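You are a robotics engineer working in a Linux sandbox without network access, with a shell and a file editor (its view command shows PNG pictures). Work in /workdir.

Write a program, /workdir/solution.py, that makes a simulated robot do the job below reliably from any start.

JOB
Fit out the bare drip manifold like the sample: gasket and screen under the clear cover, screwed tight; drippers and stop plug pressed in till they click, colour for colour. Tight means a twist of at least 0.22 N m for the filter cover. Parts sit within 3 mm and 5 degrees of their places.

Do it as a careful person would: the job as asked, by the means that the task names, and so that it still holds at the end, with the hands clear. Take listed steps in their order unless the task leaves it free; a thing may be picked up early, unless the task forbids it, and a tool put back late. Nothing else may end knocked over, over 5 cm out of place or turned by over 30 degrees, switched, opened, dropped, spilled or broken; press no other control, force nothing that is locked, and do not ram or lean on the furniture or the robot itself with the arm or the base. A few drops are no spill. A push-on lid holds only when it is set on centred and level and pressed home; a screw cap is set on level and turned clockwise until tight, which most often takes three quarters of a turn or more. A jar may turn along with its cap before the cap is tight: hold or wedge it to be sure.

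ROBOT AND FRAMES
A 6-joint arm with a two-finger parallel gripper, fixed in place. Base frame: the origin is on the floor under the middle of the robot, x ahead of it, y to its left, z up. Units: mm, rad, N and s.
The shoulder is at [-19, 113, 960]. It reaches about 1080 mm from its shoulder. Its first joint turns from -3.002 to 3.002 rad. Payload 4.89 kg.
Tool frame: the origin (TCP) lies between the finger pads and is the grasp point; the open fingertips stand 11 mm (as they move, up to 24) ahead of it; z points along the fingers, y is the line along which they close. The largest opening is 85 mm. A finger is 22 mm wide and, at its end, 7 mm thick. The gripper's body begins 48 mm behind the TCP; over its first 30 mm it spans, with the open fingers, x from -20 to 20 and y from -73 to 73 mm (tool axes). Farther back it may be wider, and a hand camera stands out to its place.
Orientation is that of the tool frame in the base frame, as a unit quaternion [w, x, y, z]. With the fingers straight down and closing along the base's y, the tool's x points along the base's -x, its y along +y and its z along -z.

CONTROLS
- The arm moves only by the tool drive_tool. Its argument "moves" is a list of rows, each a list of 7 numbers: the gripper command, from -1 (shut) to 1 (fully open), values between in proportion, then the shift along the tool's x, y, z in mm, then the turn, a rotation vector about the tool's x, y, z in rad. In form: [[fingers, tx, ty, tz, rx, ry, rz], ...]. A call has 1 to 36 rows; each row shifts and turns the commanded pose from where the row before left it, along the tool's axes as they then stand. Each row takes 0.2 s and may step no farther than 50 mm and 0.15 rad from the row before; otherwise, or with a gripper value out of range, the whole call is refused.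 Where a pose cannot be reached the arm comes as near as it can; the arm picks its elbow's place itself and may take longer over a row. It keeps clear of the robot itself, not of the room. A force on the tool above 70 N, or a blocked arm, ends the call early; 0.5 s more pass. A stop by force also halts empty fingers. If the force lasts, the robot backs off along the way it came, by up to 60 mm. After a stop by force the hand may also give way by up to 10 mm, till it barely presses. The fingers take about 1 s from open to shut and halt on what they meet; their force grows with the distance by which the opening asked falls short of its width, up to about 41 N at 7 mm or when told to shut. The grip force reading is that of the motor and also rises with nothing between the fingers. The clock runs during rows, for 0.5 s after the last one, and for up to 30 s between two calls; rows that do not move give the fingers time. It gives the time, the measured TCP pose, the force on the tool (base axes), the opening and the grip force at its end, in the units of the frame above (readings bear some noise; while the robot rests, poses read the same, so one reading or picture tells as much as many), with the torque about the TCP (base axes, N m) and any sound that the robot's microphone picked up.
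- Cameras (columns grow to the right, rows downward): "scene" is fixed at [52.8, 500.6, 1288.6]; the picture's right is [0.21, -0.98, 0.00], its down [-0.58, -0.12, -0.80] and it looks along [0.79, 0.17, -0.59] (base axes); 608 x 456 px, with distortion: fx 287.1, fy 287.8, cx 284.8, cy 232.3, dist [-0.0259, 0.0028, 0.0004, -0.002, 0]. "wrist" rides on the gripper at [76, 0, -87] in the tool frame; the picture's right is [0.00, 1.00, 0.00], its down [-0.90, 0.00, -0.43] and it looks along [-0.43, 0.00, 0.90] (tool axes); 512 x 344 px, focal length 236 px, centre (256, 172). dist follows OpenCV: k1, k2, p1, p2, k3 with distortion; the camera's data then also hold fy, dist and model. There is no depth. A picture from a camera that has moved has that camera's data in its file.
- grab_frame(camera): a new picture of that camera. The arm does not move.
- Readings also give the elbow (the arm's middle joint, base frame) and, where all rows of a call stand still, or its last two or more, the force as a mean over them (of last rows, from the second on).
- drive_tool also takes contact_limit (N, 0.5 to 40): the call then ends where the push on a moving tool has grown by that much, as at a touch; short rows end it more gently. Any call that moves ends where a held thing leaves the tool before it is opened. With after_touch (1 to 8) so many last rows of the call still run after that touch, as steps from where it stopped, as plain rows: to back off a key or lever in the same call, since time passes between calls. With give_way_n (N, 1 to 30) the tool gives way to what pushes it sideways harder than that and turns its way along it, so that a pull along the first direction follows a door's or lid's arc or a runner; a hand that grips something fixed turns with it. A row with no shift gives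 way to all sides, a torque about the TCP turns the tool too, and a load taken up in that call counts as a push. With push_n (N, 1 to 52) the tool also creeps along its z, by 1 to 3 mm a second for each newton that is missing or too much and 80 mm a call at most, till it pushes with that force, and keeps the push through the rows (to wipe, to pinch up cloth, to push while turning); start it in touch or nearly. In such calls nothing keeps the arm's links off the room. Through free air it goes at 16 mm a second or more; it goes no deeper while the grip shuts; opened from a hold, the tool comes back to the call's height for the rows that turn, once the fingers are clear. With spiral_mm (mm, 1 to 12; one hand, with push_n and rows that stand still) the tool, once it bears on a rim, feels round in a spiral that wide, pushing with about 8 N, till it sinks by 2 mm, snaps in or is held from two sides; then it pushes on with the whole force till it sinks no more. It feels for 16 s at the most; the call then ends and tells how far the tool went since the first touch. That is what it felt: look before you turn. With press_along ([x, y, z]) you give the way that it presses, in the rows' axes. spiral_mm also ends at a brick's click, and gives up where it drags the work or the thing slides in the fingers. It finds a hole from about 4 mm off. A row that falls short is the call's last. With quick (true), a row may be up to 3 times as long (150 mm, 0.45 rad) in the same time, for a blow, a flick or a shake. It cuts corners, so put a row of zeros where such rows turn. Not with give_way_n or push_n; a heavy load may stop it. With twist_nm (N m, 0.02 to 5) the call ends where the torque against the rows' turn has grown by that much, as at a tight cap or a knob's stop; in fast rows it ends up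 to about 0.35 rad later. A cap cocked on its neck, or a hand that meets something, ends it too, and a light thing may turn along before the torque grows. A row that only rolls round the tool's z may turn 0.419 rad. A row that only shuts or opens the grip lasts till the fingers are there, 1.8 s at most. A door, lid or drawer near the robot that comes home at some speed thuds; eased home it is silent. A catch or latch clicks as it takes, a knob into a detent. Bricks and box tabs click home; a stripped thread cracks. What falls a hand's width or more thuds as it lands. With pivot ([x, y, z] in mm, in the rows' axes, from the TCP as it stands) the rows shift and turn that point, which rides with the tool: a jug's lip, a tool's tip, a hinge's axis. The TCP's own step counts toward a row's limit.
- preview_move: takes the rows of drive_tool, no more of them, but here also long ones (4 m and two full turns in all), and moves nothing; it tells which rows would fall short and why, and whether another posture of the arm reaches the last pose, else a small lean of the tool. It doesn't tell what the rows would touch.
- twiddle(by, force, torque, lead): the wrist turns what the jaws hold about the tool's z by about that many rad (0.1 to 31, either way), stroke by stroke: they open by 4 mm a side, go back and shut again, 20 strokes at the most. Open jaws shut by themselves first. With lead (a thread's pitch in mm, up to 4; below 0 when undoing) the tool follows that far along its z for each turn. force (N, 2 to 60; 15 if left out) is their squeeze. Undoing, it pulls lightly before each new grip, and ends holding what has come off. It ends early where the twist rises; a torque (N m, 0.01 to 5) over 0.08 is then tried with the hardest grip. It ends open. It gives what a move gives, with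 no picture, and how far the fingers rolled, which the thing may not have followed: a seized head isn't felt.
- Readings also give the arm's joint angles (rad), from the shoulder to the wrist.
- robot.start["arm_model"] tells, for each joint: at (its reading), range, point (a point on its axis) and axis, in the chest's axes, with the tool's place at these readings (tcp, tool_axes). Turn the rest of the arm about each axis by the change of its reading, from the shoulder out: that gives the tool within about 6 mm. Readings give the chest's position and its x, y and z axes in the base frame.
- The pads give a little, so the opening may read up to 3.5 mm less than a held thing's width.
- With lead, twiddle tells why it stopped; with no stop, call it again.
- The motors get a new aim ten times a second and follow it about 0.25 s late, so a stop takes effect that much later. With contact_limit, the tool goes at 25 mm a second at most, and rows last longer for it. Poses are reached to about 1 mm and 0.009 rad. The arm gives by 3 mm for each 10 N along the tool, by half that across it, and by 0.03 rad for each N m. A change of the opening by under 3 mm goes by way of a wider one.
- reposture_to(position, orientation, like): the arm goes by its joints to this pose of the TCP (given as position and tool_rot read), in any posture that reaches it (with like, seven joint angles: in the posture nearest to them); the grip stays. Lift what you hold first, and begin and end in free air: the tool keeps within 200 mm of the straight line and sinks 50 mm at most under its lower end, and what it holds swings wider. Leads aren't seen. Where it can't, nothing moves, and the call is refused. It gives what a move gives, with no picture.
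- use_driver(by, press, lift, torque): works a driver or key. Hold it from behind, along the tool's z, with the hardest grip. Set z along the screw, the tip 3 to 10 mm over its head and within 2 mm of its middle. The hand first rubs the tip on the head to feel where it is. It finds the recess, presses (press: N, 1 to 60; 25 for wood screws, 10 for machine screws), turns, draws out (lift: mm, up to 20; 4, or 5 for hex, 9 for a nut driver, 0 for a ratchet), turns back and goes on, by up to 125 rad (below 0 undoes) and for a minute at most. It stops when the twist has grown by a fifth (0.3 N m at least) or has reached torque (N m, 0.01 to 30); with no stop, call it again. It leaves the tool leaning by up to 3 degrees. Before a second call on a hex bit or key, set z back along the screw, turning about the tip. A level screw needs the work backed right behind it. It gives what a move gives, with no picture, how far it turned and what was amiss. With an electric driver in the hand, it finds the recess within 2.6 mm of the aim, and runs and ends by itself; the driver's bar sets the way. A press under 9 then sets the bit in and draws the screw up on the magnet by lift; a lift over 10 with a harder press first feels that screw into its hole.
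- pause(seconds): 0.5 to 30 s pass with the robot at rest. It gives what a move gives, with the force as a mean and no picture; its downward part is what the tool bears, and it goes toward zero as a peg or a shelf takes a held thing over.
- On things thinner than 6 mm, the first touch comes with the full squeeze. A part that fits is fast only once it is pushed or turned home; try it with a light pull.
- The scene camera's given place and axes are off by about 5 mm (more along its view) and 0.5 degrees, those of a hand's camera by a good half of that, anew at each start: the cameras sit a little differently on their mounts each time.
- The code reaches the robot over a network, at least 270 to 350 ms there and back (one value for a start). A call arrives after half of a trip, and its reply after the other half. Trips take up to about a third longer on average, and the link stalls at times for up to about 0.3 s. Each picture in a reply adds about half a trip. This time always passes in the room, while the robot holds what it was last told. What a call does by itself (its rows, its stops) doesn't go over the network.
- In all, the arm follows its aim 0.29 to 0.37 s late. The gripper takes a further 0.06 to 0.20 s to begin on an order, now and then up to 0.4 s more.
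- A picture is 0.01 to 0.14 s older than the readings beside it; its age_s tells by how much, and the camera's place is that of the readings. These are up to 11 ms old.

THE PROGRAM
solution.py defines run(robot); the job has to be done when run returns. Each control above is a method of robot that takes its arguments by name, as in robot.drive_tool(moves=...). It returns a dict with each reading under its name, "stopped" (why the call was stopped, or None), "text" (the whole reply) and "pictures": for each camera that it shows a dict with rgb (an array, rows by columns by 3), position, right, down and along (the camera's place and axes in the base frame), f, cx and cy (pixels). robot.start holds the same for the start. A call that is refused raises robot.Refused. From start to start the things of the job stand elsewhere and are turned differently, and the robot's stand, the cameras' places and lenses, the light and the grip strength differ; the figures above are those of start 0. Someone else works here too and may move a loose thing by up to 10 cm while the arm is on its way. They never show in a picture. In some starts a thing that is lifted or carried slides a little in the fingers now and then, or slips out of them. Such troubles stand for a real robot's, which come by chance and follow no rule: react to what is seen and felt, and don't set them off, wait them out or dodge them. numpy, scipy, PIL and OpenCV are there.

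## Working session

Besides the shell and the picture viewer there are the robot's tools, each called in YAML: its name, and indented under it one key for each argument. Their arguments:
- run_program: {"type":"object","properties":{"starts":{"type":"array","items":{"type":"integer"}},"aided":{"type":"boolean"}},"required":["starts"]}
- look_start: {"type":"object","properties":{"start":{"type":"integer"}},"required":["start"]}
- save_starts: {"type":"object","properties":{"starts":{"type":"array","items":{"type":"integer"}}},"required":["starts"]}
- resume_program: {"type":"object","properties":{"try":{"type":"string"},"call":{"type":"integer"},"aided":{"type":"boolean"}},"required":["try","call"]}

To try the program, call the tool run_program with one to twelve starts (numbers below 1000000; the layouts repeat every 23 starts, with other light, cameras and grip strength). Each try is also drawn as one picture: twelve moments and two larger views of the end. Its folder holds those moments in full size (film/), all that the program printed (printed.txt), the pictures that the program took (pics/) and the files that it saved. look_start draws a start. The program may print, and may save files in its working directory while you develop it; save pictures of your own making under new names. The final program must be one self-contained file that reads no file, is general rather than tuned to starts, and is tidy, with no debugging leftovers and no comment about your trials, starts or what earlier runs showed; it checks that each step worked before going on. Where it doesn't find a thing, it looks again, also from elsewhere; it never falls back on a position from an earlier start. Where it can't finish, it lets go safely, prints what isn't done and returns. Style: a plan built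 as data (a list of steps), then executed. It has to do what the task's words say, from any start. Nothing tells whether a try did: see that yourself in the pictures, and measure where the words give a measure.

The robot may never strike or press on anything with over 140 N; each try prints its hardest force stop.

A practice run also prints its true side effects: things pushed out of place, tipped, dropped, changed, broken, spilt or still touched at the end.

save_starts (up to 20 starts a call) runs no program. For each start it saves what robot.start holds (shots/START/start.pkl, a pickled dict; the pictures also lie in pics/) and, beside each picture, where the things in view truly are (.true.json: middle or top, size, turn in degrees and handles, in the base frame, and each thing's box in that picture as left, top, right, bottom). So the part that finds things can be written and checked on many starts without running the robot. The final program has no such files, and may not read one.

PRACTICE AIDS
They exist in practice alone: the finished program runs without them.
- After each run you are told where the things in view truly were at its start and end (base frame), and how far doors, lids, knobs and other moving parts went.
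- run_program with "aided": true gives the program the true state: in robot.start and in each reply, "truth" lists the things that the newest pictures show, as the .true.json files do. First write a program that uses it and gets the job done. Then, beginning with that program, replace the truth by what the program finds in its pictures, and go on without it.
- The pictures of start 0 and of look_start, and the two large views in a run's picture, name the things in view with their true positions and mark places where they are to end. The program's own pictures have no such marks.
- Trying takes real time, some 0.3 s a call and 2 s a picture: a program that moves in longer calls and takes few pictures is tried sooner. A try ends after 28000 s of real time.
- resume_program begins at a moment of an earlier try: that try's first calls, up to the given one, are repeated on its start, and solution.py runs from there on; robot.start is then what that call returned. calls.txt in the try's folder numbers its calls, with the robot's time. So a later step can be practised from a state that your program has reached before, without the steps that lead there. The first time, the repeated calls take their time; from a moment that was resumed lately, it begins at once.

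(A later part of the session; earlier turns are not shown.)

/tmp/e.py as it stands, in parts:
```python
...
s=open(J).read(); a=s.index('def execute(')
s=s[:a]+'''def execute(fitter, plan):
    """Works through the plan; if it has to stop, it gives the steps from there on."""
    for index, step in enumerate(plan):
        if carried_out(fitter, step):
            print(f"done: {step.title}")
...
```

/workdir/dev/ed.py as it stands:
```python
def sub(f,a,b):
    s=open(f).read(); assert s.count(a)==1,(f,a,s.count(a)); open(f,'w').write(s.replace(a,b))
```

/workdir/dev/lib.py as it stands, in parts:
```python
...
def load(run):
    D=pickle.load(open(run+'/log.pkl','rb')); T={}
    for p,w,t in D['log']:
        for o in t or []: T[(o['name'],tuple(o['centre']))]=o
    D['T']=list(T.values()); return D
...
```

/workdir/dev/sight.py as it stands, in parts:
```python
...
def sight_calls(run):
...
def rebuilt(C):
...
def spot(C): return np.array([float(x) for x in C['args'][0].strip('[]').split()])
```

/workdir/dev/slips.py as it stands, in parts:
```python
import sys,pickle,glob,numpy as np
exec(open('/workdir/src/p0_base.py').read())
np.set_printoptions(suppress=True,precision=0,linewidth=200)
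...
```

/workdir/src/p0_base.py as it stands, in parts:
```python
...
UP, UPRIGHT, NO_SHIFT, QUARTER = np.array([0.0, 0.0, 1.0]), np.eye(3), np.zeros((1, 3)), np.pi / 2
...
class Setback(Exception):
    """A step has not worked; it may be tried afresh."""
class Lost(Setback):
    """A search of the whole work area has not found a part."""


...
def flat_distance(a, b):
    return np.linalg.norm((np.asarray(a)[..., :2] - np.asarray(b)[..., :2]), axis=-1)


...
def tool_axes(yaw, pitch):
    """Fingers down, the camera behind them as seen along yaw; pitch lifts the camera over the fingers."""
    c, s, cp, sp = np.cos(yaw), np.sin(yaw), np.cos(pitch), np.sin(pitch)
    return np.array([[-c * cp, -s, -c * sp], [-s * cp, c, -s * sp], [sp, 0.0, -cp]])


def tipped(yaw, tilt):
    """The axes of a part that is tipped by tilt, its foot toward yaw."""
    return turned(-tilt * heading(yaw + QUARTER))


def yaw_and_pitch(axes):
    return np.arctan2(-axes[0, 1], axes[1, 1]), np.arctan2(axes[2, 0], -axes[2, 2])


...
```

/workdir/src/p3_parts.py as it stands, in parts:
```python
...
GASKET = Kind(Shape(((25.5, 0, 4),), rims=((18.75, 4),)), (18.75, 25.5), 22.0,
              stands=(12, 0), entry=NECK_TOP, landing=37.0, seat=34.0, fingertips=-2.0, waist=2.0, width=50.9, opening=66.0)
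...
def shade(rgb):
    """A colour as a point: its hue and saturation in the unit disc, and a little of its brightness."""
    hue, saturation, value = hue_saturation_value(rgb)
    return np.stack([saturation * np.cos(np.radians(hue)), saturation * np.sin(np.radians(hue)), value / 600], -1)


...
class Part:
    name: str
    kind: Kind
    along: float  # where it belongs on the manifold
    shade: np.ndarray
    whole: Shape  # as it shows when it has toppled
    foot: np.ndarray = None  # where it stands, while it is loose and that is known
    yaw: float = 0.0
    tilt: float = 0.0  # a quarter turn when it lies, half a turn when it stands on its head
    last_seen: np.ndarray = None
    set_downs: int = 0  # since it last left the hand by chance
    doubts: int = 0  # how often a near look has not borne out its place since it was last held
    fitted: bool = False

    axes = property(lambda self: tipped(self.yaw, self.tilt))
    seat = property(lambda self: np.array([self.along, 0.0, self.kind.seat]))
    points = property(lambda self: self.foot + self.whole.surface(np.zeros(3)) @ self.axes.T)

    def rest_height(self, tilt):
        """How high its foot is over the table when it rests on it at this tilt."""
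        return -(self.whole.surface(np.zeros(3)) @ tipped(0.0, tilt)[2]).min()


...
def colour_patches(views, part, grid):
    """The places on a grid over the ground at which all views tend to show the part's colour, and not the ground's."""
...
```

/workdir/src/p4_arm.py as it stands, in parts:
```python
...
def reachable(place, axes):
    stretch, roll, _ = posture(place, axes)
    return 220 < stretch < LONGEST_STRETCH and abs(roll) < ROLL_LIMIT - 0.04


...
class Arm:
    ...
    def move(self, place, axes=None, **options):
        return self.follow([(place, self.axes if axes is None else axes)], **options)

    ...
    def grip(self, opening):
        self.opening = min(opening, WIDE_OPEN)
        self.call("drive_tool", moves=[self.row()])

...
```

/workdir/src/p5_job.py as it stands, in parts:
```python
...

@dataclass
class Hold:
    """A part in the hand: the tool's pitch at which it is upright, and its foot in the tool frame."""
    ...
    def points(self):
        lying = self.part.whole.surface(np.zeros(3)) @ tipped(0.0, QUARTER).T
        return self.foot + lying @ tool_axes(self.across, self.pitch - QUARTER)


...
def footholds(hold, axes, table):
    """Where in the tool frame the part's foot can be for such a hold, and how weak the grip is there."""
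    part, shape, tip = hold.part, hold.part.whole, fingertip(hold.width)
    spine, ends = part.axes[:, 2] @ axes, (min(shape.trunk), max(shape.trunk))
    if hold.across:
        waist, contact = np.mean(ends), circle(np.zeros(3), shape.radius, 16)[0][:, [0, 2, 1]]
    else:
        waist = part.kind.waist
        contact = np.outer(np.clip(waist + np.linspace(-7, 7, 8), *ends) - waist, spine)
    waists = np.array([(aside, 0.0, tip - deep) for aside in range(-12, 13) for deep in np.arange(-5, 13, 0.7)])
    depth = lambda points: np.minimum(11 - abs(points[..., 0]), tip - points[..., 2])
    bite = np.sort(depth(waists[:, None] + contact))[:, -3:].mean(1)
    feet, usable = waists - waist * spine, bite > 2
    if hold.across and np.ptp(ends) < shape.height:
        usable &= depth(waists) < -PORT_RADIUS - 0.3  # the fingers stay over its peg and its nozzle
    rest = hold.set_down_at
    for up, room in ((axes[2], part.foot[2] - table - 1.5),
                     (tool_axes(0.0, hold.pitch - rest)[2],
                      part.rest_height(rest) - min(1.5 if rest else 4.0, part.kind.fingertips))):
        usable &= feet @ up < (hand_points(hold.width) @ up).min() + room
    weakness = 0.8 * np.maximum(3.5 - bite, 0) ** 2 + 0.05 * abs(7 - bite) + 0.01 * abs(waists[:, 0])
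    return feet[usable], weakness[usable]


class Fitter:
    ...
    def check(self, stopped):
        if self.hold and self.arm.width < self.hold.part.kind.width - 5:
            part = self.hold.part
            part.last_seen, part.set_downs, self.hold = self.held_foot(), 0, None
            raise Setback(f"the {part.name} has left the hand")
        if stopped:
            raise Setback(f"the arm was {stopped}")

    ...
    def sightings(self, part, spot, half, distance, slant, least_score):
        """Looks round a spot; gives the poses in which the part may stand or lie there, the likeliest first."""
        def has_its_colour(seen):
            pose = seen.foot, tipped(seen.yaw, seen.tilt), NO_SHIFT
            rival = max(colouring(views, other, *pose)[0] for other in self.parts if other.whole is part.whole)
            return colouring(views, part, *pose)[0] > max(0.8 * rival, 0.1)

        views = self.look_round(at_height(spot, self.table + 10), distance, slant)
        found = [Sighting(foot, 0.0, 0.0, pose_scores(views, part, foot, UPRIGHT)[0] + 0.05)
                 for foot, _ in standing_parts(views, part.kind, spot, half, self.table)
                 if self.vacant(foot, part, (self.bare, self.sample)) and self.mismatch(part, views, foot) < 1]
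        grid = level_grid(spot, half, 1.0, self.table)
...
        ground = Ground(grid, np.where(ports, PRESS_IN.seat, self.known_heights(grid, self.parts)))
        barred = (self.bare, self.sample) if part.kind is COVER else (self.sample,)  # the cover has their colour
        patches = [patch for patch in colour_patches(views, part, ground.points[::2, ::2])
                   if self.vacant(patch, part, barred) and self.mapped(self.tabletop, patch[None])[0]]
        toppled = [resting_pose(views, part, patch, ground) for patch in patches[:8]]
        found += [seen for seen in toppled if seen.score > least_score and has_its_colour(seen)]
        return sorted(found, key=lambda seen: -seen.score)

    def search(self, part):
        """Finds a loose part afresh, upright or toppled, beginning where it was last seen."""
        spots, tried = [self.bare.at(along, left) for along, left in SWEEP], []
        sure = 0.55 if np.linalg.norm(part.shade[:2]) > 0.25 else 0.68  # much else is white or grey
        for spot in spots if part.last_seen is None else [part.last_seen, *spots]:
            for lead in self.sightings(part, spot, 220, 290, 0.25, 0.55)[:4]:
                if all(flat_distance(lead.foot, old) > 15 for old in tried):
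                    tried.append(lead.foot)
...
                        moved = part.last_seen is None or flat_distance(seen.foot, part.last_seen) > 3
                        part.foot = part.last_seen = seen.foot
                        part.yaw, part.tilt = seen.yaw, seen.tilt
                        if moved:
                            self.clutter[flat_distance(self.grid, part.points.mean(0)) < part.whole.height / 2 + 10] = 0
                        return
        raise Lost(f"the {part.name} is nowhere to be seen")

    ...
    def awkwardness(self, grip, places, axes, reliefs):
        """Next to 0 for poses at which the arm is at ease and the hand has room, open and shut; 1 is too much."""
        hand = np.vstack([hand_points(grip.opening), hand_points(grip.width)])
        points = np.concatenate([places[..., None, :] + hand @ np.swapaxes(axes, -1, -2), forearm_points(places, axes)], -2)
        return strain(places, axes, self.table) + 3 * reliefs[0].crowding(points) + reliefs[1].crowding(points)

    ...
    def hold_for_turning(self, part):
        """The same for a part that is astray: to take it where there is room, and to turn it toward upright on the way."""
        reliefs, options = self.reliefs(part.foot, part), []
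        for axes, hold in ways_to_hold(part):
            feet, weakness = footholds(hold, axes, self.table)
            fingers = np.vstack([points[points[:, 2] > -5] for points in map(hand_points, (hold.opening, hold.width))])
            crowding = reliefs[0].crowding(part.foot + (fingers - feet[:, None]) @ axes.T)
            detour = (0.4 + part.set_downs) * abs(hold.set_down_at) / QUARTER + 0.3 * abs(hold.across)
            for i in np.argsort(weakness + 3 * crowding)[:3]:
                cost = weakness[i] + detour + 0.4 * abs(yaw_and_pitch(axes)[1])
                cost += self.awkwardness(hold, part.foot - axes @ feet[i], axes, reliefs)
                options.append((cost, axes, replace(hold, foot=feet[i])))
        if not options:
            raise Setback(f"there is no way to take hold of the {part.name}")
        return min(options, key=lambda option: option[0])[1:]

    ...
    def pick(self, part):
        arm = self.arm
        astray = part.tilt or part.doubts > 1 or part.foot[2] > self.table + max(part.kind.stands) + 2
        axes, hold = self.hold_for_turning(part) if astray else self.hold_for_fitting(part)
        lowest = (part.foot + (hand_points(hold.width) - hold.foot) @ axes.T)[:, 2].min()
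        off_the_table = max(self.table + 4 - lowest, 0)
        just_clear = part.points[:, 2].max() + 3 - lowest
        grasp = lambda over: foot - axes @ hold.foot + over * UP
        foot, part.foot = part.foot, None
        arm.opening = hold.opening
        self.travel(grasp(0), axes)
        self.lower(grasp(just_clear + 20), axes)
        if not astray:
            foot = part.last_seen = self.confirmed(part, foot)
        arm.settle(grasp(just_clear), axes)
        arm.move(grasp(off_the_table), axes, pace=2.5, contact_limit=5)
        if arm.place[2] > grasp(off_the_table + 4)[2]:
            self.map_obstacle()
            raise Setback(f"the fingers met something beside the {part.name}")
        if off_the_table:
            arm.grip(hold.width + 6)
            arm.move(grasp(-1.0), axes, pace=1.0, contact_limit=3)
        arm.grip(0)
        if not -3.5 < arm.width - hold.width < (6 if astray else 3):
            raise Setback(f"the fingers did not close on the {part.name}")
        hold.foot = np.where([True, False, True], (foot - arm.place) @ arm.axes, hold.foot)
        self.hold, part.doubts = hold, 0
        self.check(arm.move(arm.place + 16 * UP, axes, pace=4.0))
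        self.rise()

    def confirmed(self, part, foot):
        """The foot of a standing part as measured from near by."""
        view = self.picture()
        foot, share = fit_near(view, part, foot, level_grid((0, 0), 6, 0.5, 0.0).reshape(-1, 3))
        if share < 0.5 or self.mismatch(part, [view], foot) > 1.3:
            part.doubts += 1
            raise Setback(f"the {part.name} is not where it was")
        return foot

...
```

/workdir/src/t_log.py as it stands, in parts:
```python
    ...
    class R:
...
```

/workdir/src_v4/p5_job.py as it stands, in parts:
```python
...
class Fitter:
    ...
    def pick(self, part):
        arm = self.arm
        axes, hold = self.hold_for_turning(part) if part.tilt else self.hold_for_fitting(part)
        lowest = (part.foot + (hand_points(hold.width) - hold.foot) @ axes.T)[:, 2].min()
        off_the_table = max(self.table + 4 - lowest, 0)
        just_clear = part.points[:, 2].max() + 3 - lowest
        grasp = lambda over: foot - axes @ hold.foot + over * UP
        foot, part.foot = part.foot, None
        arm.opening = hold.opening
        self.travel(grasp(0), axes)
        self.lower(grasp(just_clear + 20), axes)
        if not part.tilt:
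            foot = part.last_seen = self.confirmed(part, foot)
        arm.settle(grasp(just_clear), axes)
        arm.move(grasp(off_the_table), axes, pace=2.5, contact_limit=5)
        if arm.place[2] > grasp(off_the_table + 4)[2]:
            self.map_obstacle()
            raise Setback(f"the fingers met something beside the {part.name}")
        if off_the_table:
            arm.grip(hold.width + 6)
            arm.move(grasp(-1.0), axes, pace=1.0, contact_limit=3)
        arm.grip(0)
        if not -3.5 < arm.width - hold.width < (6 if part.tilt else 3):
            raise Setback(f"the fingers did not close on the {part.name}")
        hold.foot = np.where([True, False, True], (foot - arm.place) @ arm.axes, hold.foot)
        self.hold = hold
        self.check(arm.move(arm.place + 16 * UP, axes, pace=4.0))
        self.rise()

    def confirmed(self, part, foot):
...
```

```bash
cd /workdir && cat > dev/picks.py <<'E'
"""each astray pick: truth before, plan, and calls"""
import pickle,sys,numpy as np
from scipy.spatial.transform import Rotation
np.set_printoptions(suppress=True,precision=1,linewidth=200)
run,who=sys.argv[1],sys.argv[2]; lim=int(sys.argv[3]) if len(sys.argv)>3 else 99
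log=pickle.load(open('/workdir/runs/%s/log.pkl'%run,'rb')); n=0; stack=[]; truth=[]; on=False; k=0
for e in log:
    if e[0]=='enter':
        stack.append(e[1])
        if e[1]=='pick' and who in e[2][0]: on=True; calls=[]; before=list(truth)
    if e[0]=='leave':
        stack.pop()
        if e[1]=='pick' and on:
            on=False; k+=1
            if k>lim: break
            last=[c for c in calls if c[1]['moves'][0][0]==-1][:1] or calls[-1:]
            r=last[0][2]; R=Rotation.from_quat(np.roll(r['tool_rot'],-1)).as_matrix(); p=np.array(r['position'])
            T=min([t for t in before if t['name'] in('dripper','stop plug','gasket','filter screen','filter cover')][-40:],key=lambda t:np.linalg.norm(t['centre']-p-R[:,2]*20))
            print('pick',k,'truth',T['centre'],'t',T['tilt'],'y',T['yaw'],'in tool',(T['centre']-p)@R,'y-axis bearing %.0f'%np.degrees(np.arctan2(R[1,1],R[0,1])),'pitch %.0f'%np.degrees(np.arctan2(R[2,0],-R[2,2])))
            print('    ',' | '.join('#%d z%.1f w%.1f f%.0f %s'%(c[0],c[2]['position'][2],c[2]['gripper_width'],c[2]['force'][2],(c[2]['stopped'] or '')[8:17]) for c in calls[-6:]))
    if e[0]=='call':
        n+=1; truth+=e[3].get('truth') or []
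        if on and e[1]=='drive_tool': calls.append((n,e[2],e[3]))
E
python dev/picks.py 035_start33 "port 6"; grep -E "PLAN dripper of port 6" runs/035_start33/trace.txt | cut -c1-140; python dev/picks.py 035_start29 "port 2"
```

```text
pick 1 truth [488.0, 886.0, 758.0] t 0 y -9.0 in tool [-2.5 -0.1 21.9] y-axis bearing -57 pitch 35
     #304 z805.1 w28.3 f-0  | #305 z805.2 w28.3 f0  | #306 z777.3 w28.3 f-1  | #307 z777.4 w15.4 f-0  | #308 z793.3 w15.4 f1  | #309 z889.3 w15.4 f0 
pick 2 truth [288.0, 899.0, 748.0] t 91 y -27.0 in tool [ 2.7 -1.3 30. ] y-axis bearing -114 pitch 0
     #356 z783.0 w22.5 f0  | #357 z783.0 w22.5 f-1  | #358 z783.0 w22.5 f0  | #359 z777.3 w22.5 f0  | #360 z778.0 w13.4 f1  | #361 z781.2 w0.1 f1 in row 4:
pick 3 truth [288.0, 902.0, 748.0] t 91 y -28.0 in tool [ 1.6 -2.2 34.4] y-axis bearing -115 pitch 0
     #404 z789.7 w22.9 f-0  | #405 z787.1 w22.9 f0  | #406 z784.3 w22.9 f-1  | #407 z783.2 w22.9 f-0  | #408 z779.5 w22.9 f0  | #409 z782.4 w0.0 f4 
pick 4 truth [288.0, 899.0, 748.0] t 91 y -27.0 in tool [ 2.1  0.2 34.5] y-axis bearing -116 pitch -0
     #452 z784.2 w22.7 f0  | #453 z783.0 w22.7 f-0  | #454 z782.6 w22.7 f-0  | #455 z782.5 w22.7 f0  | #456 z778.6 w22.7 f-0  | #457 z782.5 w0.1 f6 
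pick 5 truth [288.0, 899.0, 748.0] t 91 y -29.0 in tool [ 2.2  0.4 34.4] y-axis bearing -118 pitch 0
     #500 z785.1 w22.6 f-1  | #501 z783.0 w22.6 f-0  | #502 z782.9 w22.6 f0  | #503 z782.9 w22.6 f0  | #504 z778.4 w22.6 f-1  | #505 z782.4 w0.0 f6 
pick 6 truth [287.0, 900.0, 748.0] t 91 y -29.0 in tool [ 2.1 -0.5 34.5] y-axis bearing -117 pitch 0
     #548 z785.3 w22.8 f0  | #549 z783.3 w22.8 f0  | #550 z783.5 w22.8 f0  | #551 z782.3 w22.8 f1  | #552 z778.1 w22.8 f0  | #553 z782.5 w0.0 f7 
pick 7 truth [287.0, 900.0, 748.0] t 91 y -28.0 in tool [ 2.2 -0.4 34.2] y-axis bearing -117 pitch -0
     #596 z785.5 w22.6 f-0  | #597 z783.6 w22.6 f-0  | #598 z782.8 w22.6 f0  | #599 z782.8 w22.6 f0  | #600 z779.0 w22.6 f0  | #601 z782.2 w0.0 f7 
pick 8 truth [287.0, 899.0, 748.0] t 91 y -28.0 in tool [ 6.2  0.  29.2] y-axis bearing -115 pitch -10
     #641 z807.3 w22.5 f-0  | #642 z786.1 w22.5 f0  | #643 z787.5 w22.5 f-1  | #644 z777.7 w22.5 f-0  | #645 z777.8 w13.5 f3  | #646 z783.1 w0.0 f-1 in row 4:
pick 9 truth [287.0, 902.0, 748.0] t 91 y -33.0 in tool [-0.2 -2.5 32.3] y-axis bearing -120 pitch -0
     #689 z789.3 w22.9 f0  | #690 z786.0 w22.9 f-0  | #691 z784.1 w22.9 f1  | #692 z784.1 w22.9 f-0  | #693 z780.3 w22.9 f0  | #694 z780.3 w0.2 f-0 
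pick 10 truth [287.0, 902.0, 748.0] t 91 y -33.0 in tool [-0.5 -2.4 32.2] y-axis bearing -120 pitch -0
     #737 z788.5 w22.6 f0  | #738 z785.9 w22.6 f-0  | #739 z785.0 w22.6 f0  | #740 z783.7 w22.6 f-1  | #741 z780.0 w22.6 f0  | #742 z780.2 w0.0 f-1 
pick 11 truth [287.0, 902.0, 748.0] t 91 y -33.0 in tool [ 8.3  1.7 27.5] y-axis bearing -120 pitch -20
     #782 z805.8 w22.7 f-0  | #783 z784.3 w22.7 f1  | #784 z776.5 w22.7 f0  | #785 z776.7 w13.9 f1  | #786 z792.0 w13.9 f0  | #787 z889.2 w13.9 f-1 
pick 12 truth [24.0, 708.0, 748.0] t 91 y -76.0 in tool [ 0.9  0.7 20.9] y-axis bearing 105 pitch -30
     #817 z769.7 w24.0 f1  | #818 z769.9 w21.0 f-0  | #819 z766.3 w21.0 f0  | #820 z766.5 w15.7 f1  | #821 z782.3 w15.7 f0  | #822 z879.5 w15.7 f0 
pick 13 truth [41.0, 710.0, 758.0] t 0 y 135.0 in tool [ 1.  -0.3 19.4] y-axis bearing 153 pitch 0
     #851 z823.1 w27.8 f-0  | #853 z802.3 w27.8 f-0  | #854 z777.4 w27.8 f-0  | #855 z777.4 w15.8 f-0  | #856 z794.3 w15.8 f-1  | #857 z888.4 w15.8 f-0 
    PLAN dripper of port 6 [201.  44.   8.] t90 ax p0 ->90 [  3.  -17.   28.3]
    PLAN dripper of port 6 [203.  46.   8.] t90 ax p0 ->90 [  2. -17.  29.]
    PLAN dripper of port 6 [201.  44.   8.] t90 ax p0 ->90 [  3. -17.  29.]
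    PLAN dripper of port 6 [201.  44.   8.] t90 ax p0 ->90 [  3. -17.  29.]
    PLAN dripper of port 6 [201.  45.   8.] t90 ax p0 ->90 [  3.  -17.   28.3]
    PLAN dripper of port 6 [200.  45.   8.] t90 ax p0 ->90 [  3. -17.  29.]
    PLAN dripper of port 6 [200.  45.  10.] t83 ax p-10 ->90 [  6.37 -16.87  29.69]
    PLAN dripper of port 6 [202.  46.   8.] t85 ax p0 ->90 [  1.   -16.92  29.92]
    PLAN dripper of port 6 [202.  46.   8.] t84 ax p0 ->90 [  1.   -16.92  29.96]
    PLAN dripper of port 6 [202.  47.   8.] t90 ax p-20 ->90 [  8.  -17.   27.6]
    PLAN dripper of port 6 [-122.   97.    8.] t90 rad p-30 ->0 [-13.72  -0.    31.2 ]
pick 1 truth [601.0, 441.0, 758.0] t 0 y 53.0 in tool [-0.4  0.6 19. ] y-axis bearing 102 pitch -0
     #397 z823.6 w28.5 f-0  | #399 z802.6 w28.5 f-0  | #400 z776.9 w28.5 f-1  | #401 z777.0 w15.7 f1  | #402 z793.7 w15.7 f0  | #403 z888.8 w15.7 f-0 
pick 2 truth [472.0, 480.0, 748.0] t 91 y -77.0 in tool [ 9.   0.5 29.5] y-axis bearing -166 pitch -10
     #446 z783.6 w23.1 f0  | #447 z784.0 w23.1 f0  | #448 z784.0 w23.1 f1  | #449 z778.0 w23.1 f0  | #450 z778.6 w13.2 f1  | #451 z780.9 w0.0 f1 in row 3:
pick 3 truth [474.0, 483.0, 748.0] t 91 y -102.0 in tool [ 6.2  1.3 27.5] y-axis bearing 169 pitch -10
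     #492 z784.2 w22.8 f-0  | #493 z783.1 w22.8 f0  | #494 z775.8 w22.8 f1  | #495 z776.2 w14.0 f0  | #496 z792.6 w14.0 f0  | #497 z888.2 w14.0 f-1 
pick 4 truth [643.0, 603.0, 748.0] t 91 y -156.0 in tool [ 2.6 -0.6 20.7] y-axis bearing 31 pitch -30
     #527 z771.0 w24.0 f-0  | #528 z770.9 w21.2 f0  | #529 z767.2 w21.2 f0  | #530 z767.2 w15.6 f1  | #531 z782.6 w15.6 f-1  | #532 z880.1 w15.6 f0 
pick 5 truth [652.0, 546.0, 758.0] t 0 y -70.0 in tool [-1.2  0.6 18.7] y-axis bearing 101 pitch 0
     #561 z823.8 w28.6 f0  | #563 z802.6 w28.6 f0  | #564 z776.6 w28.6 f1  | #565 z776.7 w15.5 f1  | #566 z792.2 w15.5 f0  | #567 z888.3 w15.5 f0 
```

```bash
cd /workdir && python dev/picks.py 035_start35 "gasket" 5; grep -E "PLAN gasket" runs/035_start35/trace.txt | cut -c1-140 | head -5; python dev/picks.py 035_start30 "port 5" 8; grep -E "PLAN dripper of port 5" runs/035_start30/trace.txt | cut -c1-140; python - <<'E'
exec(open('/workdir/dev/sight.py').read())
rows=[]
for run,who,k in (('035_start35','gasket',1),('035_start30','port 5',-1),('035_start31','port 2',0)):
    C=[c for c in sight_calls(run) if who in c['name']]
    f,part,V=rebuilt(C[k]); rows.append(np.hstack([np.uint8(v.rgb[...,::-1])[:260] for v in V]))
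cv2.imwrite('v/a.png',np.vstack(rows))
E
grep -E "sightings dripper of port 2" runs/035_start31/trace.txt | cut -c1-200
```

```text
pick 1 truth [297.0, 503.0, 754.0] t 0 y -93.0 in tool [ 0.2 -0.3 17.8] y-axis bearing 68 pitch -0
     #52 z780.7 w66.5 f-0  | #53 z779.7 w66.5 f-0  | #54 z771.8 w66.5 f-0  | #55 z771.8 w50.1 f0  | #56 z788.2 w50.1 f0  | #57 z874.0 w50.1 f-0 
pick 2 truth [505.0, 515.0, 762.0] t 0 y -90.0 in tool [-135.8   -5.9   52. ] y-axis bearing 5 pitch -10
     #98 z870.1 w62.2 f-0  | #99 z844.6 w62.2 f1  | #100 z824.9 w62.2 f0  | #101 z789.8 w62.2 f0  | #102 z789.7 w0.1 f-1 
pick 3 truth [361.0, 469.0, 769.0] t 0 y -87.0 in tool [-13.1 -72.4  14.7] y-axis bearing -174 pitch -20
     #186 z878.9 w62.1 f0  | #187 z835.8 w62.1 f0  | #188 z816.0 w62.1 f-1  | #189 z816.0 w62.1 f0  | #190 z778.4 w62.1 f-0  | #191 z778.4 w0.0 f0 
pick 4 truth [373.0, 569.0, 773.0] t 52 y -66.0 in tool [-2.3  4.4 21.8] y-axis bearing 115 pitch -30
     #221 z879.0 w61.4 f0  | #222 z840.5 w61.4 f0  | #223 z821.2 w61.4 f-0  | #224 z790.8 w61.4 f-0  | #225 z790.7 w0.0 f0 
pick 5 truth [388.0, 542.0, 757.0] t 38 y -32.0 in tool [-13.7  -7.7  40.2] y-axis bearing -176 pitch -10
     #264 z878.2 w61.2 f0  | #265 z848.1 w61.2 f0  | #266 z829.8 w61.2 f-0  | #267 z829.3 w61.2 f-0  | #268 z794.2 w61.2 f-0  | #269 z794.3 w0.0 f0 
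    PLAN gasket [102.  54.  34.] t67 rad p-10 ->0 [-9.69 -0.   19.39]
    PLAN gasket [-113. -129.   24.] t69 rad p-20 ->0 [-9.5  -0.   20.33]
    PLAN gasket [-25. -25.  34.] t46 rad p-30 ->0 [-1.54 -0.   21.64]
    PLAN gasket [-18. -58.  38.] t69 rad p-10 ->0 [-10.72   0.    19.34]
    PLAN gasket [-18. -56.  38.] t68 rad p-10 ->0 [-10.7    0.    17.96]
pick 1 truth [446.0, 538.0, 803.0] t 0 y 120.0 in tool [-65.8 -29.5  17.1] y-axis bearing 93 pitch 0
     #400 z878.4 w28.4 f-1  | #401 z820.1 w28.4 f-0  | #402 z820.2 w28.4 f-0 
pick 2 truth [319.0, 497.0, 748.0] t 91 y -121.0 in tool [ 3.6 -3.8 29.6] y-axis bearing 65 pitch -30
     #432 z876.8 w24.0 f-0  | #433 z809.9 w24.0 f0  | #434 z789.5 w24.0 f0  | #435 z790.6 w24.0 f1  | #436 z772.2 w24.0 f0  | #437 z775.5 w0.3 f1 in row 1:
pick 3 truth [329.0, 502.0, 748.0] t 91 y 61.0 in tool [ 1.6  2.4 33.9] y-axis bearing 149 pitch -0
     #467 z875.3 w22.8 f-0  | #468 z805.6 w22.8 f-1  | #469 z784.0 w22.8 f0  | #470 z784.3 w22.8 f1  | #471 z778.2 w22.8 f-1  | #472 z781.9 w0.2 f8 
pick 4 truth [330.0, 501.0, 748.0] t 91 y 61.0 in tool [ 1.   2.2 34.2] y-axis bearing 149 pitch -0
     #502 z877.1 w22.8 f-0  | #503 z804.8 w22.8 f-1  | #504 z785.3 w22.8 f0  | #505 z784.5 w22.8 f0  | #506 z777.5 w22.8 f1  | #507 z782.2 w0.0 f10 
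pick 5 truth [330.0, 499.0, 748.0] t 91 y 64.0 in tool [ 1.1  2.  24.7] y-axis bearing 61 pitch 0
     #538 z809.3 w24.2 f-0  | #539 z788.7 w24.2 f-0  | #540 z772.5 w24.2 f0  | #541 z772.7 w15.3 f-0  | #542 z789.3 w15.3 f0  | #543 z882.4 w15.3 f0 
pick 6 truth [690.0, 871.0, 748.0] t 91 y 95.0 in tool [-10.1 -53.   99.7] y-axis bearing -168 pitch -28
     #616 z856.6 w22.8 f-0  | #617 z851.3 w22.8 f0  | #618 z849.4 w22.8 f0  | #619 z843.3 w22.8 f0  | #620 z839.3 w22.8 f-0  | #621 z830.1 w22.8 f-1 
pick 7 truth [690.0, 871.0, 748.0] t 91 y 95.0 in tool [-10.9 -43.7  96.9] y-axis bearing -172 pitch -28
     #656 z854.4 w22.8 f0  | #657 z848.0 w22.8 f1  | #658 z844.6 w22.8 f0  | #659 z842.2 w22.8 f0  | #660 z837.2 w22.8 f-0  | #661 z826.8 w22.8 f1 
pick 8 truth [690.0, 871.0, 748.0] t 91 y 95.0 in tool [ -8.9 -39.9  98. ] y-axis bearing -174 pitch -29
     #696 z856.4 w22.8 f0  | #697 z850.4 w22.8 f1  | #698 z847.4 w22.8 f-1  | #699 z843.7 w22.8 f-1  | #700 z838.6 w22.8 f0  | #701 z828.6 w22.8 f-0 
    PLAN dripper of port 5 [-124.  -45.   13.] t90 rad p-30 ->0 [-14.72  -0.    30.5 ]
    PLAN dripper of port 5 [-114.  -40.   10.] t90 ax p0 ->90 [ -0.  -17.   27.6]
    PLAN dripper of port 5 [-113.  -41.   10.] t90 ax p0 ->90 [ -0.  -17.   27.6]
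    PLAN dripper of port 5 [-112.  -43.   12.] t108 rad p0 ->90 [-16.12  -0.    15.91]
    PLAN dripper of port 5 [231. 344.   8.] t90 ax p-30 ->90 [  1.  -17.   27.6]
    PLAN dripper of port 5 [231. 344.   8.] t90 ax p-30 ->90 [  1.  -17.   27.6]
    PLAN dripper of port 5 [231. 343.   8.] t90 ax p-30 ->90 [  1.  -17.   27.6]
    PLAN dripper of port 5 [231. 344.   8.] t90 ax p-30 ->90 [  1.  -17.   27.6]
    PLAN dripper of port 5 [230. 344.   8.] t90 ax p-30 ->90 [  1.  -17.   27.6]
    sightings dripper of port 2 [335. 719. 852.] (220, 290) [367.4 688.4 758.2] y314 t90 s0.56
    sightings dripper of port 2 [367. 688. 758.] (66, 200) 
    sightings dripper of port 2 [219. 529. 740.] (220, 290) [354.7 680.8 774.9] y247 t156 s0.70
    sightings dripper of port 2 [376. 655. 740.] (220, 290) [365.7 690.  774.4] y319 t159 s0.60
    sightings dripper of port 2 [497. 817. 740.] (220, 290) [367.2 691.6 756.8] y314 t90 s0.67
    sightings dripper of port 2 [342. 946. 740.] (220, 290) 
    sightings dripper of port 2 [193. 841. 740.] (220, 290) [351.5 696.7 773.8] y156 t156 s0.72
    sightings dripper of port 2 [352. 697. 774.] (66, 200) 
    sightings dripper of port 2 [  9. 799. 740.] (220, 290) 
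    sightings dripper of port 2 [ 79. 672. 740.] (220, 290) 
```

View /workdir/v/a.png

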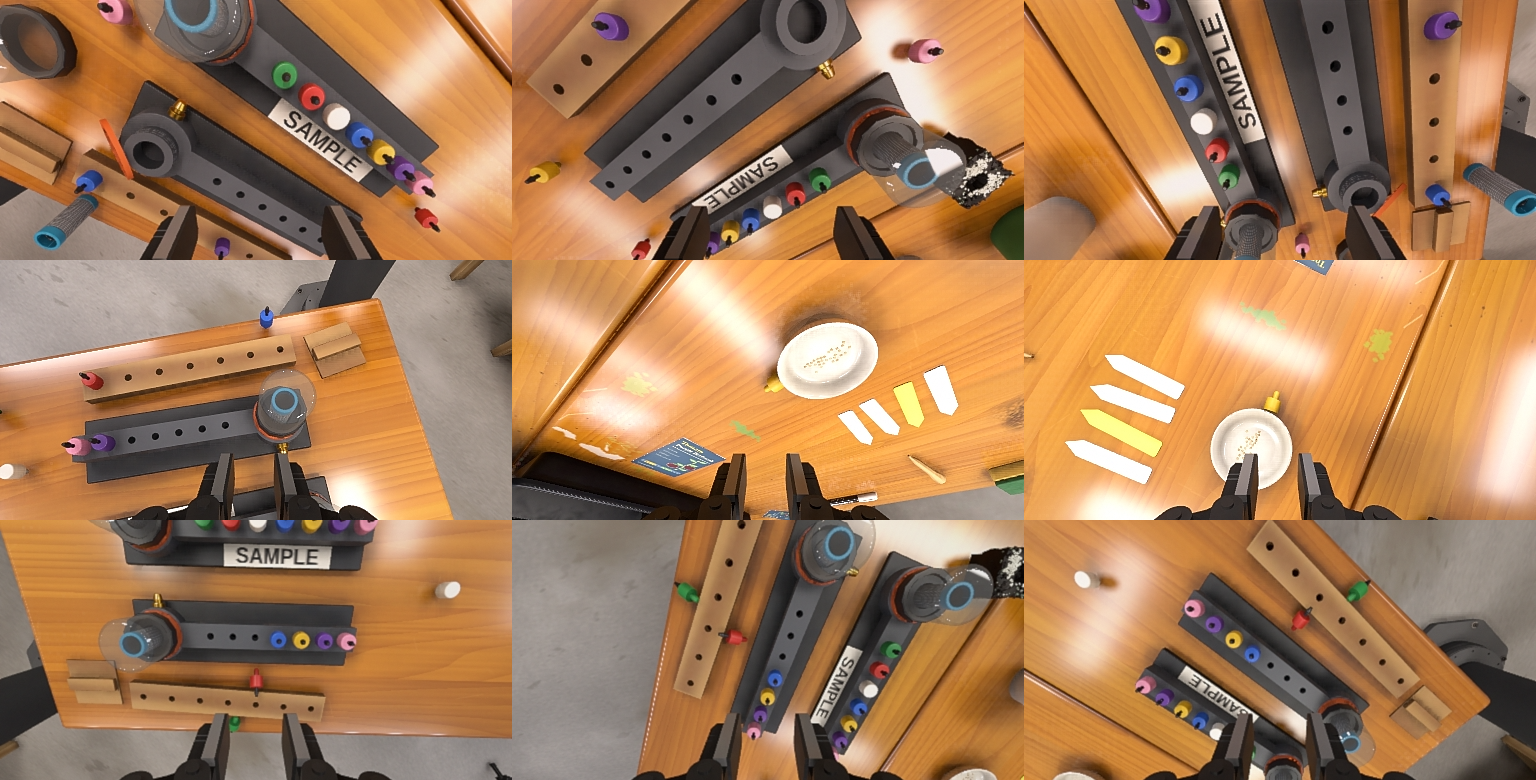

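```bash
cd /workdir && grep -E "sightings gasket" runs/035_start35/trace.txt | cut -c1-200 | head -8; python - <<'E'
exec(open('dev/ed.py').read())
sub('src/p5_job.py','''        sure = 0.55 if np.linalg.norm(part.shade[:2]) > 0.25 else 0.68  # much else is white or grey
''','''        sure = sure_score(part)
''')
sub('src/p5_job.py','220, 290, 0.25, 0.55)','220, 290, 0.25, max(sure - 0.12, 0.55))')
sub('src/p3_parts.py','''@dataclass
class Sighting:''','''def sure_score(part):
    """The score at which a pose is believed: higher for what is white, grey or of the table's colour, like much else."""
    if part.kind is GASKET:
        return 0.95
    return 0.55 if np.linalg.norm(part.shade[:2]) > 0.25 else 0.68


@dataclass
class Sighting:''')
sub('src/p5_job.py','''    rest = hold.set_down_at
    for up, room in ((axes[2], part.foot[2] - table - 1.5),
                     (tool_axes(0.0, hold.pitch - rest)[2],
                      part.rest_height(rest) - min(1.5 if rest else 4.0, part.kind.fingertips))):''','''    rest = hold.set_down_at
    spare = -8.0 if part.kind is GASKET else 1.5 if rest else 4.0  # under the fingers; the gasket can flop down
    for up, room in ((axes[2], part.foot[2] - table - 1.5),
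                     (tool_axes(0.0, hold.pitch - rest)[2], part.rest_height(rest) - spare)):''')
sub('src/p5_job.py','''            for i in np.argsort(weakness + 3 * crowding)[:3]:
                cost = weakness[i] + detour + 0.4 * abs(yaw_and_pitch(axes)[1])
                cost += self.awkwardness(hold, part.foot - axes @ feet[i], axes, reliefs)
                options.append((cost, axes, replace(hold, foot=feet[i])))
        if not options:
            raise Setback(f"there is no way to take hold of the {part.name}")
''','''            failures = sum(np.trace(tried.T @ axes) > 2.99 for tried in part.vain_grasps)
            for i in np.argsort(weakness + 3 * crowding)[:3]:
                place = part.foot - axes @ feet[i]
                if reachable(place, axes):
                    cost = weakness[i] + detour + failures + 0.4 * abs(yaw_and_pitch(axes)[1])
                    options.append((cost + self.awkwardness(hold, place, axes, reliefs), axes, replace(hold, foot=feet[i])))
        if not options:
            part.foot = None
            raise Lost(f"the {part.name} is out of reach")
''')
sub('src/p3_parts.py','''    doubts: int = 0  # how often a near look has not borne out its place since it was last held
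''','''    vain_grasps: tuple = ()  # the tool's axes in the attempts that have failed since it was last lifted
''')
sub('src/p5_job.py','part.doubts > 1 or','len(part.vain_grasps) > 1 or')
sub('src/p5_job.py','''            part.doubts += 1
''','')
sub('src/p5_job.py','''        self.hold, part.doubts = hold, 0
        self.check(arm.move(arm.place + 16 * UP, axes, pace=4.0))
''','''        self.hold = hold
        self.check(arm.move(arm.place + 16 * UP, axes, pace=4.0))
        part.vain_grasps = ()
''')
sub('src/p5_job.py','''        foot, part.foot = part.foot, None
''','''        foot, part.foot = part.foot, None
        part.vain_grasps += (axes,)
''')
sub('src/p5_job.py','''        if off_the_table:
            arm.grip(hold.width + 6)
            arm.move(grasp(-1.0), axes, pace=1.0, contact_limit=3)
''','''        if off_the_table or astray:
            arm.grip(hold.width + 6)
            arm.move(grasp(-2.0 if astray else -1.0), axes, pace=1.0, contact_limit=3)
''')
sub('src/p0_base.py','"""A search of the whole work area has not found a part."""','"""A search of the whole work area has not found a part within reach."""')
sub('src/t_recover.py','+ 8)','+ 9)')
E
sed -n '/def pick/,/def confirmed/p' src/p5_job.py
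```

```text
    sightings gasket [373. 569. 853.] (220, 290) [461.2 642.3 767.1] y280 t69 s0.78 | [398.5 642.2 769.5] y278 t65 s0.68 | [451.3 546.6 776.7] y97 t69 s0.60 | [428.3 511.2 778. ] y85 t68 s0.59
    sightings gasket [461. 642. 767.] (34, 200) [499.3 644.8 773.3] y275 t67 s0.58
    sightings gasket [499. 645. 773.] (220, 290) [373.7 567.5 768.6] y43 t51 s0.94 | [528.5 546.2 774.3] y96 t68 s0.73 | [315.8 533.3 766.7] y107 t46 s0.66 | [527.5 640.2 773.8] y96 t69 s0.61
    sightings gasket [374. 567. 769.] (34, 200) 
    sightings gasket [528. 546. 774.] (34, 200) 
    sightings gasket [316. 533. 767.] (34, 200) 
    sightings gasket [528. 640. 774.] (34, 200) 
    sightings gasket [290. 518. 741.] (220, 290) [253.  460.9 763.8] y96 t67 s0.71 | [299.1 458.9 764.4] y84 t71 s0.69 | [398.8 643.8 772.8] y262 t67 s0.67 | [388.4 499.3 777.8] y280 t68 s0.57
    def pick(self, part):
        arm = self.arm
        astray = part.tilt or len(part.vain_grasps) > 1 or part.foot[2] > self.table + max(part.kind.stands) + 2
        axes, hold = self.hold_for_turning(part) if astray else self.hold_for_fitting(part)
        lowest = (part.foot + (hand_points(hold.width) - hold.foot) @ axes.T)[:, 2].min()
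        off_the_table = max(self.table + 4 - lowest, 0)
        just_clear = part.points[:, 2].max() + 3 - lowest
        grasp = lambda over: foot - axes @ hold.foot + over * UP
        foot, part.foot = part.foot, None
        part.vain_grasps += (axes,)
        arm.opening = hold.opening
        self.travel(grasp(0), axes)
        self.lower(grasp(just_clear + 20), axes)
        if not astray:
            foot = part.last_seen = self.confirmed(part, foot)
        arm.settle(grasp(just_clear), axes)
        arm.move(grasp(off_the_table), axes, pace=2.5, contact_limit=5)
        if arm.place[2] > grasp(off_the_table + 4)[2]:
            self.map_obstacle()
            raise Setback(f"the fingers met something beside the {part.name}")
        if off_the_table or astray:
            arm.grip(hold.width + 6)
            arm.move(grasp(-2.0 if astray else -1.0), axes, pace=1.0, contact_limit=3)
        arm.grip(0)
        if not -3.5 < arm.width - hold.width < (6 if astray else 3):
            raise Setback(f"the fingers did not close on the {part.name}")
        hold.foot = np.where([True, False, True], (foot - arm.place) @ arm.axes, hold.foot)
        self.hold = hold
        self.check(arm.move(arm.place + 16 * UP, axes, pace=4.0))
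        part.vain_grasps = ()
        self.rise()

    def confirmed(self, part, foot):
```

```bash
cd /workdir && python - <<'E'
exec(open('dev/ed.py').read())
sub('src/p3_parts.py','''    if part.kind is GASKET:
        return 0.95
''','''    if part.kind is GASKET:
        return 0.82
''')
sub('src/p5_job.py','''        patches = [patch for patch in colour_patches(views, part, ground.points[::2, ::2])
''','''        patches = [patch for patch in (spot, *colour_patches(views, part, ground.points[::2, ::2]))
''')
sub('src/p5_job.py','''                if all(flat_distance(lead.foot, old) > 15 for old in tried):
                    tried.append(lead.foot)
                    for seen in self.sightings(part, lead.foot, 30 + part.whole.height, 200, 0.35, sure):
''','''                middle = lead.foot + part.whole.middle * tipped(lead.yaw, lead.tilt)[:, 2]
                if all(flat_distance(middle, old) > 15 for old in tried):
                    tried.append(middle)
                    for seen in self.sightings(part, middle, 35 + part.whole.height, 200, 0.35, sure):
''')
E
sed -n '/def sightings/,/def find_the_rest/p' src/p5_job.py; python - <<'E'
exec(open('/workdir/dev/sight.py').read())
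C=sight_calls('035_start35')
for i in (0,2,3):
    f,part,V=rebuilt(C[i]); c=spot(C[i]); S=f.sightings(part,c,float(C[i]['args'][1])+5,200,0,0.5)
    print(i,c,[(s.foot,round(np.degrees(s.tilt)),round(s.score,2)) for s in S[:3]])
E
```

```text
    def sightings(self, part, spot, half, distance, slant, least_score):
        """Looks round a spot; gives the poses in which the part may stand or lie there, the likeliest first."""
        def has_its_colour(seen):
            pose = seen.foot, tipped(seen.yaw, seen.tilt), NO_SHIFT
            rival = max(colouring(views, other, *pose)[0] for other in self.parts if other.whole is part.whole)
            return colouring(views, part, *pose)[0] > max(0.8 * rival, 0.1)

        views = self.look_round(at_height(spot, self.table + 10), distance, slant)
        found = [Sighting(foot, 0.0, 0.0, pose_scores(views, part, foot, UPRIGHT)[0] + 0.05)
                 for foot, _ in standing_parts(views, part.kind, spot, half, self.table)
                 if self.vacant(foot, part, (self.bare, self.sample)) and self.mismatch(part, views, foot) < 1]
        grid = level_grid(spot, half, 1.0, self.table)
        ports = (flat_distance(grid[..., None, :], self.bare.at(PORTS)) < PORT_RADIUS + 2).any(-1)
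        ground = Ground(grid, np.where(ports, PRESS_IN.seat, self.known_heights(grid, self.parts)))
        barred = (self.bare, self.sample) if part.kind is COVER else (self.sample,)  # the cover has their colour
        patches = [patch for patch in (spot, *colour_patches(views, part, ground.points[::2, ::2]))
                   if self.vacant(patch, part, barred) and self.mapped(self.tabletop, patch[None])[0]]
        toppled = [resting_pose(views, part, patch, ground) for patch in patches[:8]]
        found += [seen for seen in toppled if seen.score > least_score and has_its_colour(seen)]
        return sorted(found, key=lambda seen: -seen.score)

    def search(self, part):
        """Finds a loose part afresh, upright or toppled, beginning where it was last seen."""
        spots, tried = [self.bare.at(along, left) for along, left in SWEEP], []
        sure = sure_score(part)
        for spot in spots if part.last_seen is None else [part.last_seen, *spots]:
            for lead in self.sightings(part, spot, 220, 290, 0.25, max(sure - 0.12, 0.55))[:4]:
                middle = lead.foot + part.whole.middle * tipped(lead.yaw, lead.tilt)[:, 2]
                if all(flat_distance(middle, old) > 15 for old in tried):
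                    tried.append(middle)
                    for seen in self.sightings(part, middle, 35 + part.whole.height, 200, 0.35, sure):
                        moved = part.last_seen is None or flat_distance(seen.foot, part.last_seen) > 3
                        part.foot = part.last_seen = seen.foot
                        part.yaw, part.tilt = seen.yaw, seen.tilt
                        if moved:
                            self.clutter[flat_distance(self.grid, part.points.mean(0)) < part.whole.height / 2 + 10] = 0
                        return
        raise Lost(f"the {part.name} is nowhere to be seen")

    def find_the_rest(self):
0 [373.2 568.9 853.3] [(array([373.2, 569.3, 772. ]), 47, np.float64(1.06)), (array([459.8, 641.6, 764.2]), 69, np.float64(0.76)), (array([403.3, 642.7, 763.9]), 66, np.float64(0.73))]
2 [499.2 644.8 773.3] [(array([374.5, 569.1, 770.9]), 51, np.float64(0.96)), (array([553.5, 546. , 762.8]), 68, np.float64(0.68)), (array([530. , 639.9, 773.9]), 70, np.float64(0.62))]
3 [373.7 567.5 768.6] [(array([374.8, 571. , 771.8]), 47, np.float64(0.96))]
```

```bash
cd /workdir && cat src/p?_*.py src/t_recover.py src/t_log.py > solution.py && python -m py_compile solution.py
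```

```text
(no output)
```

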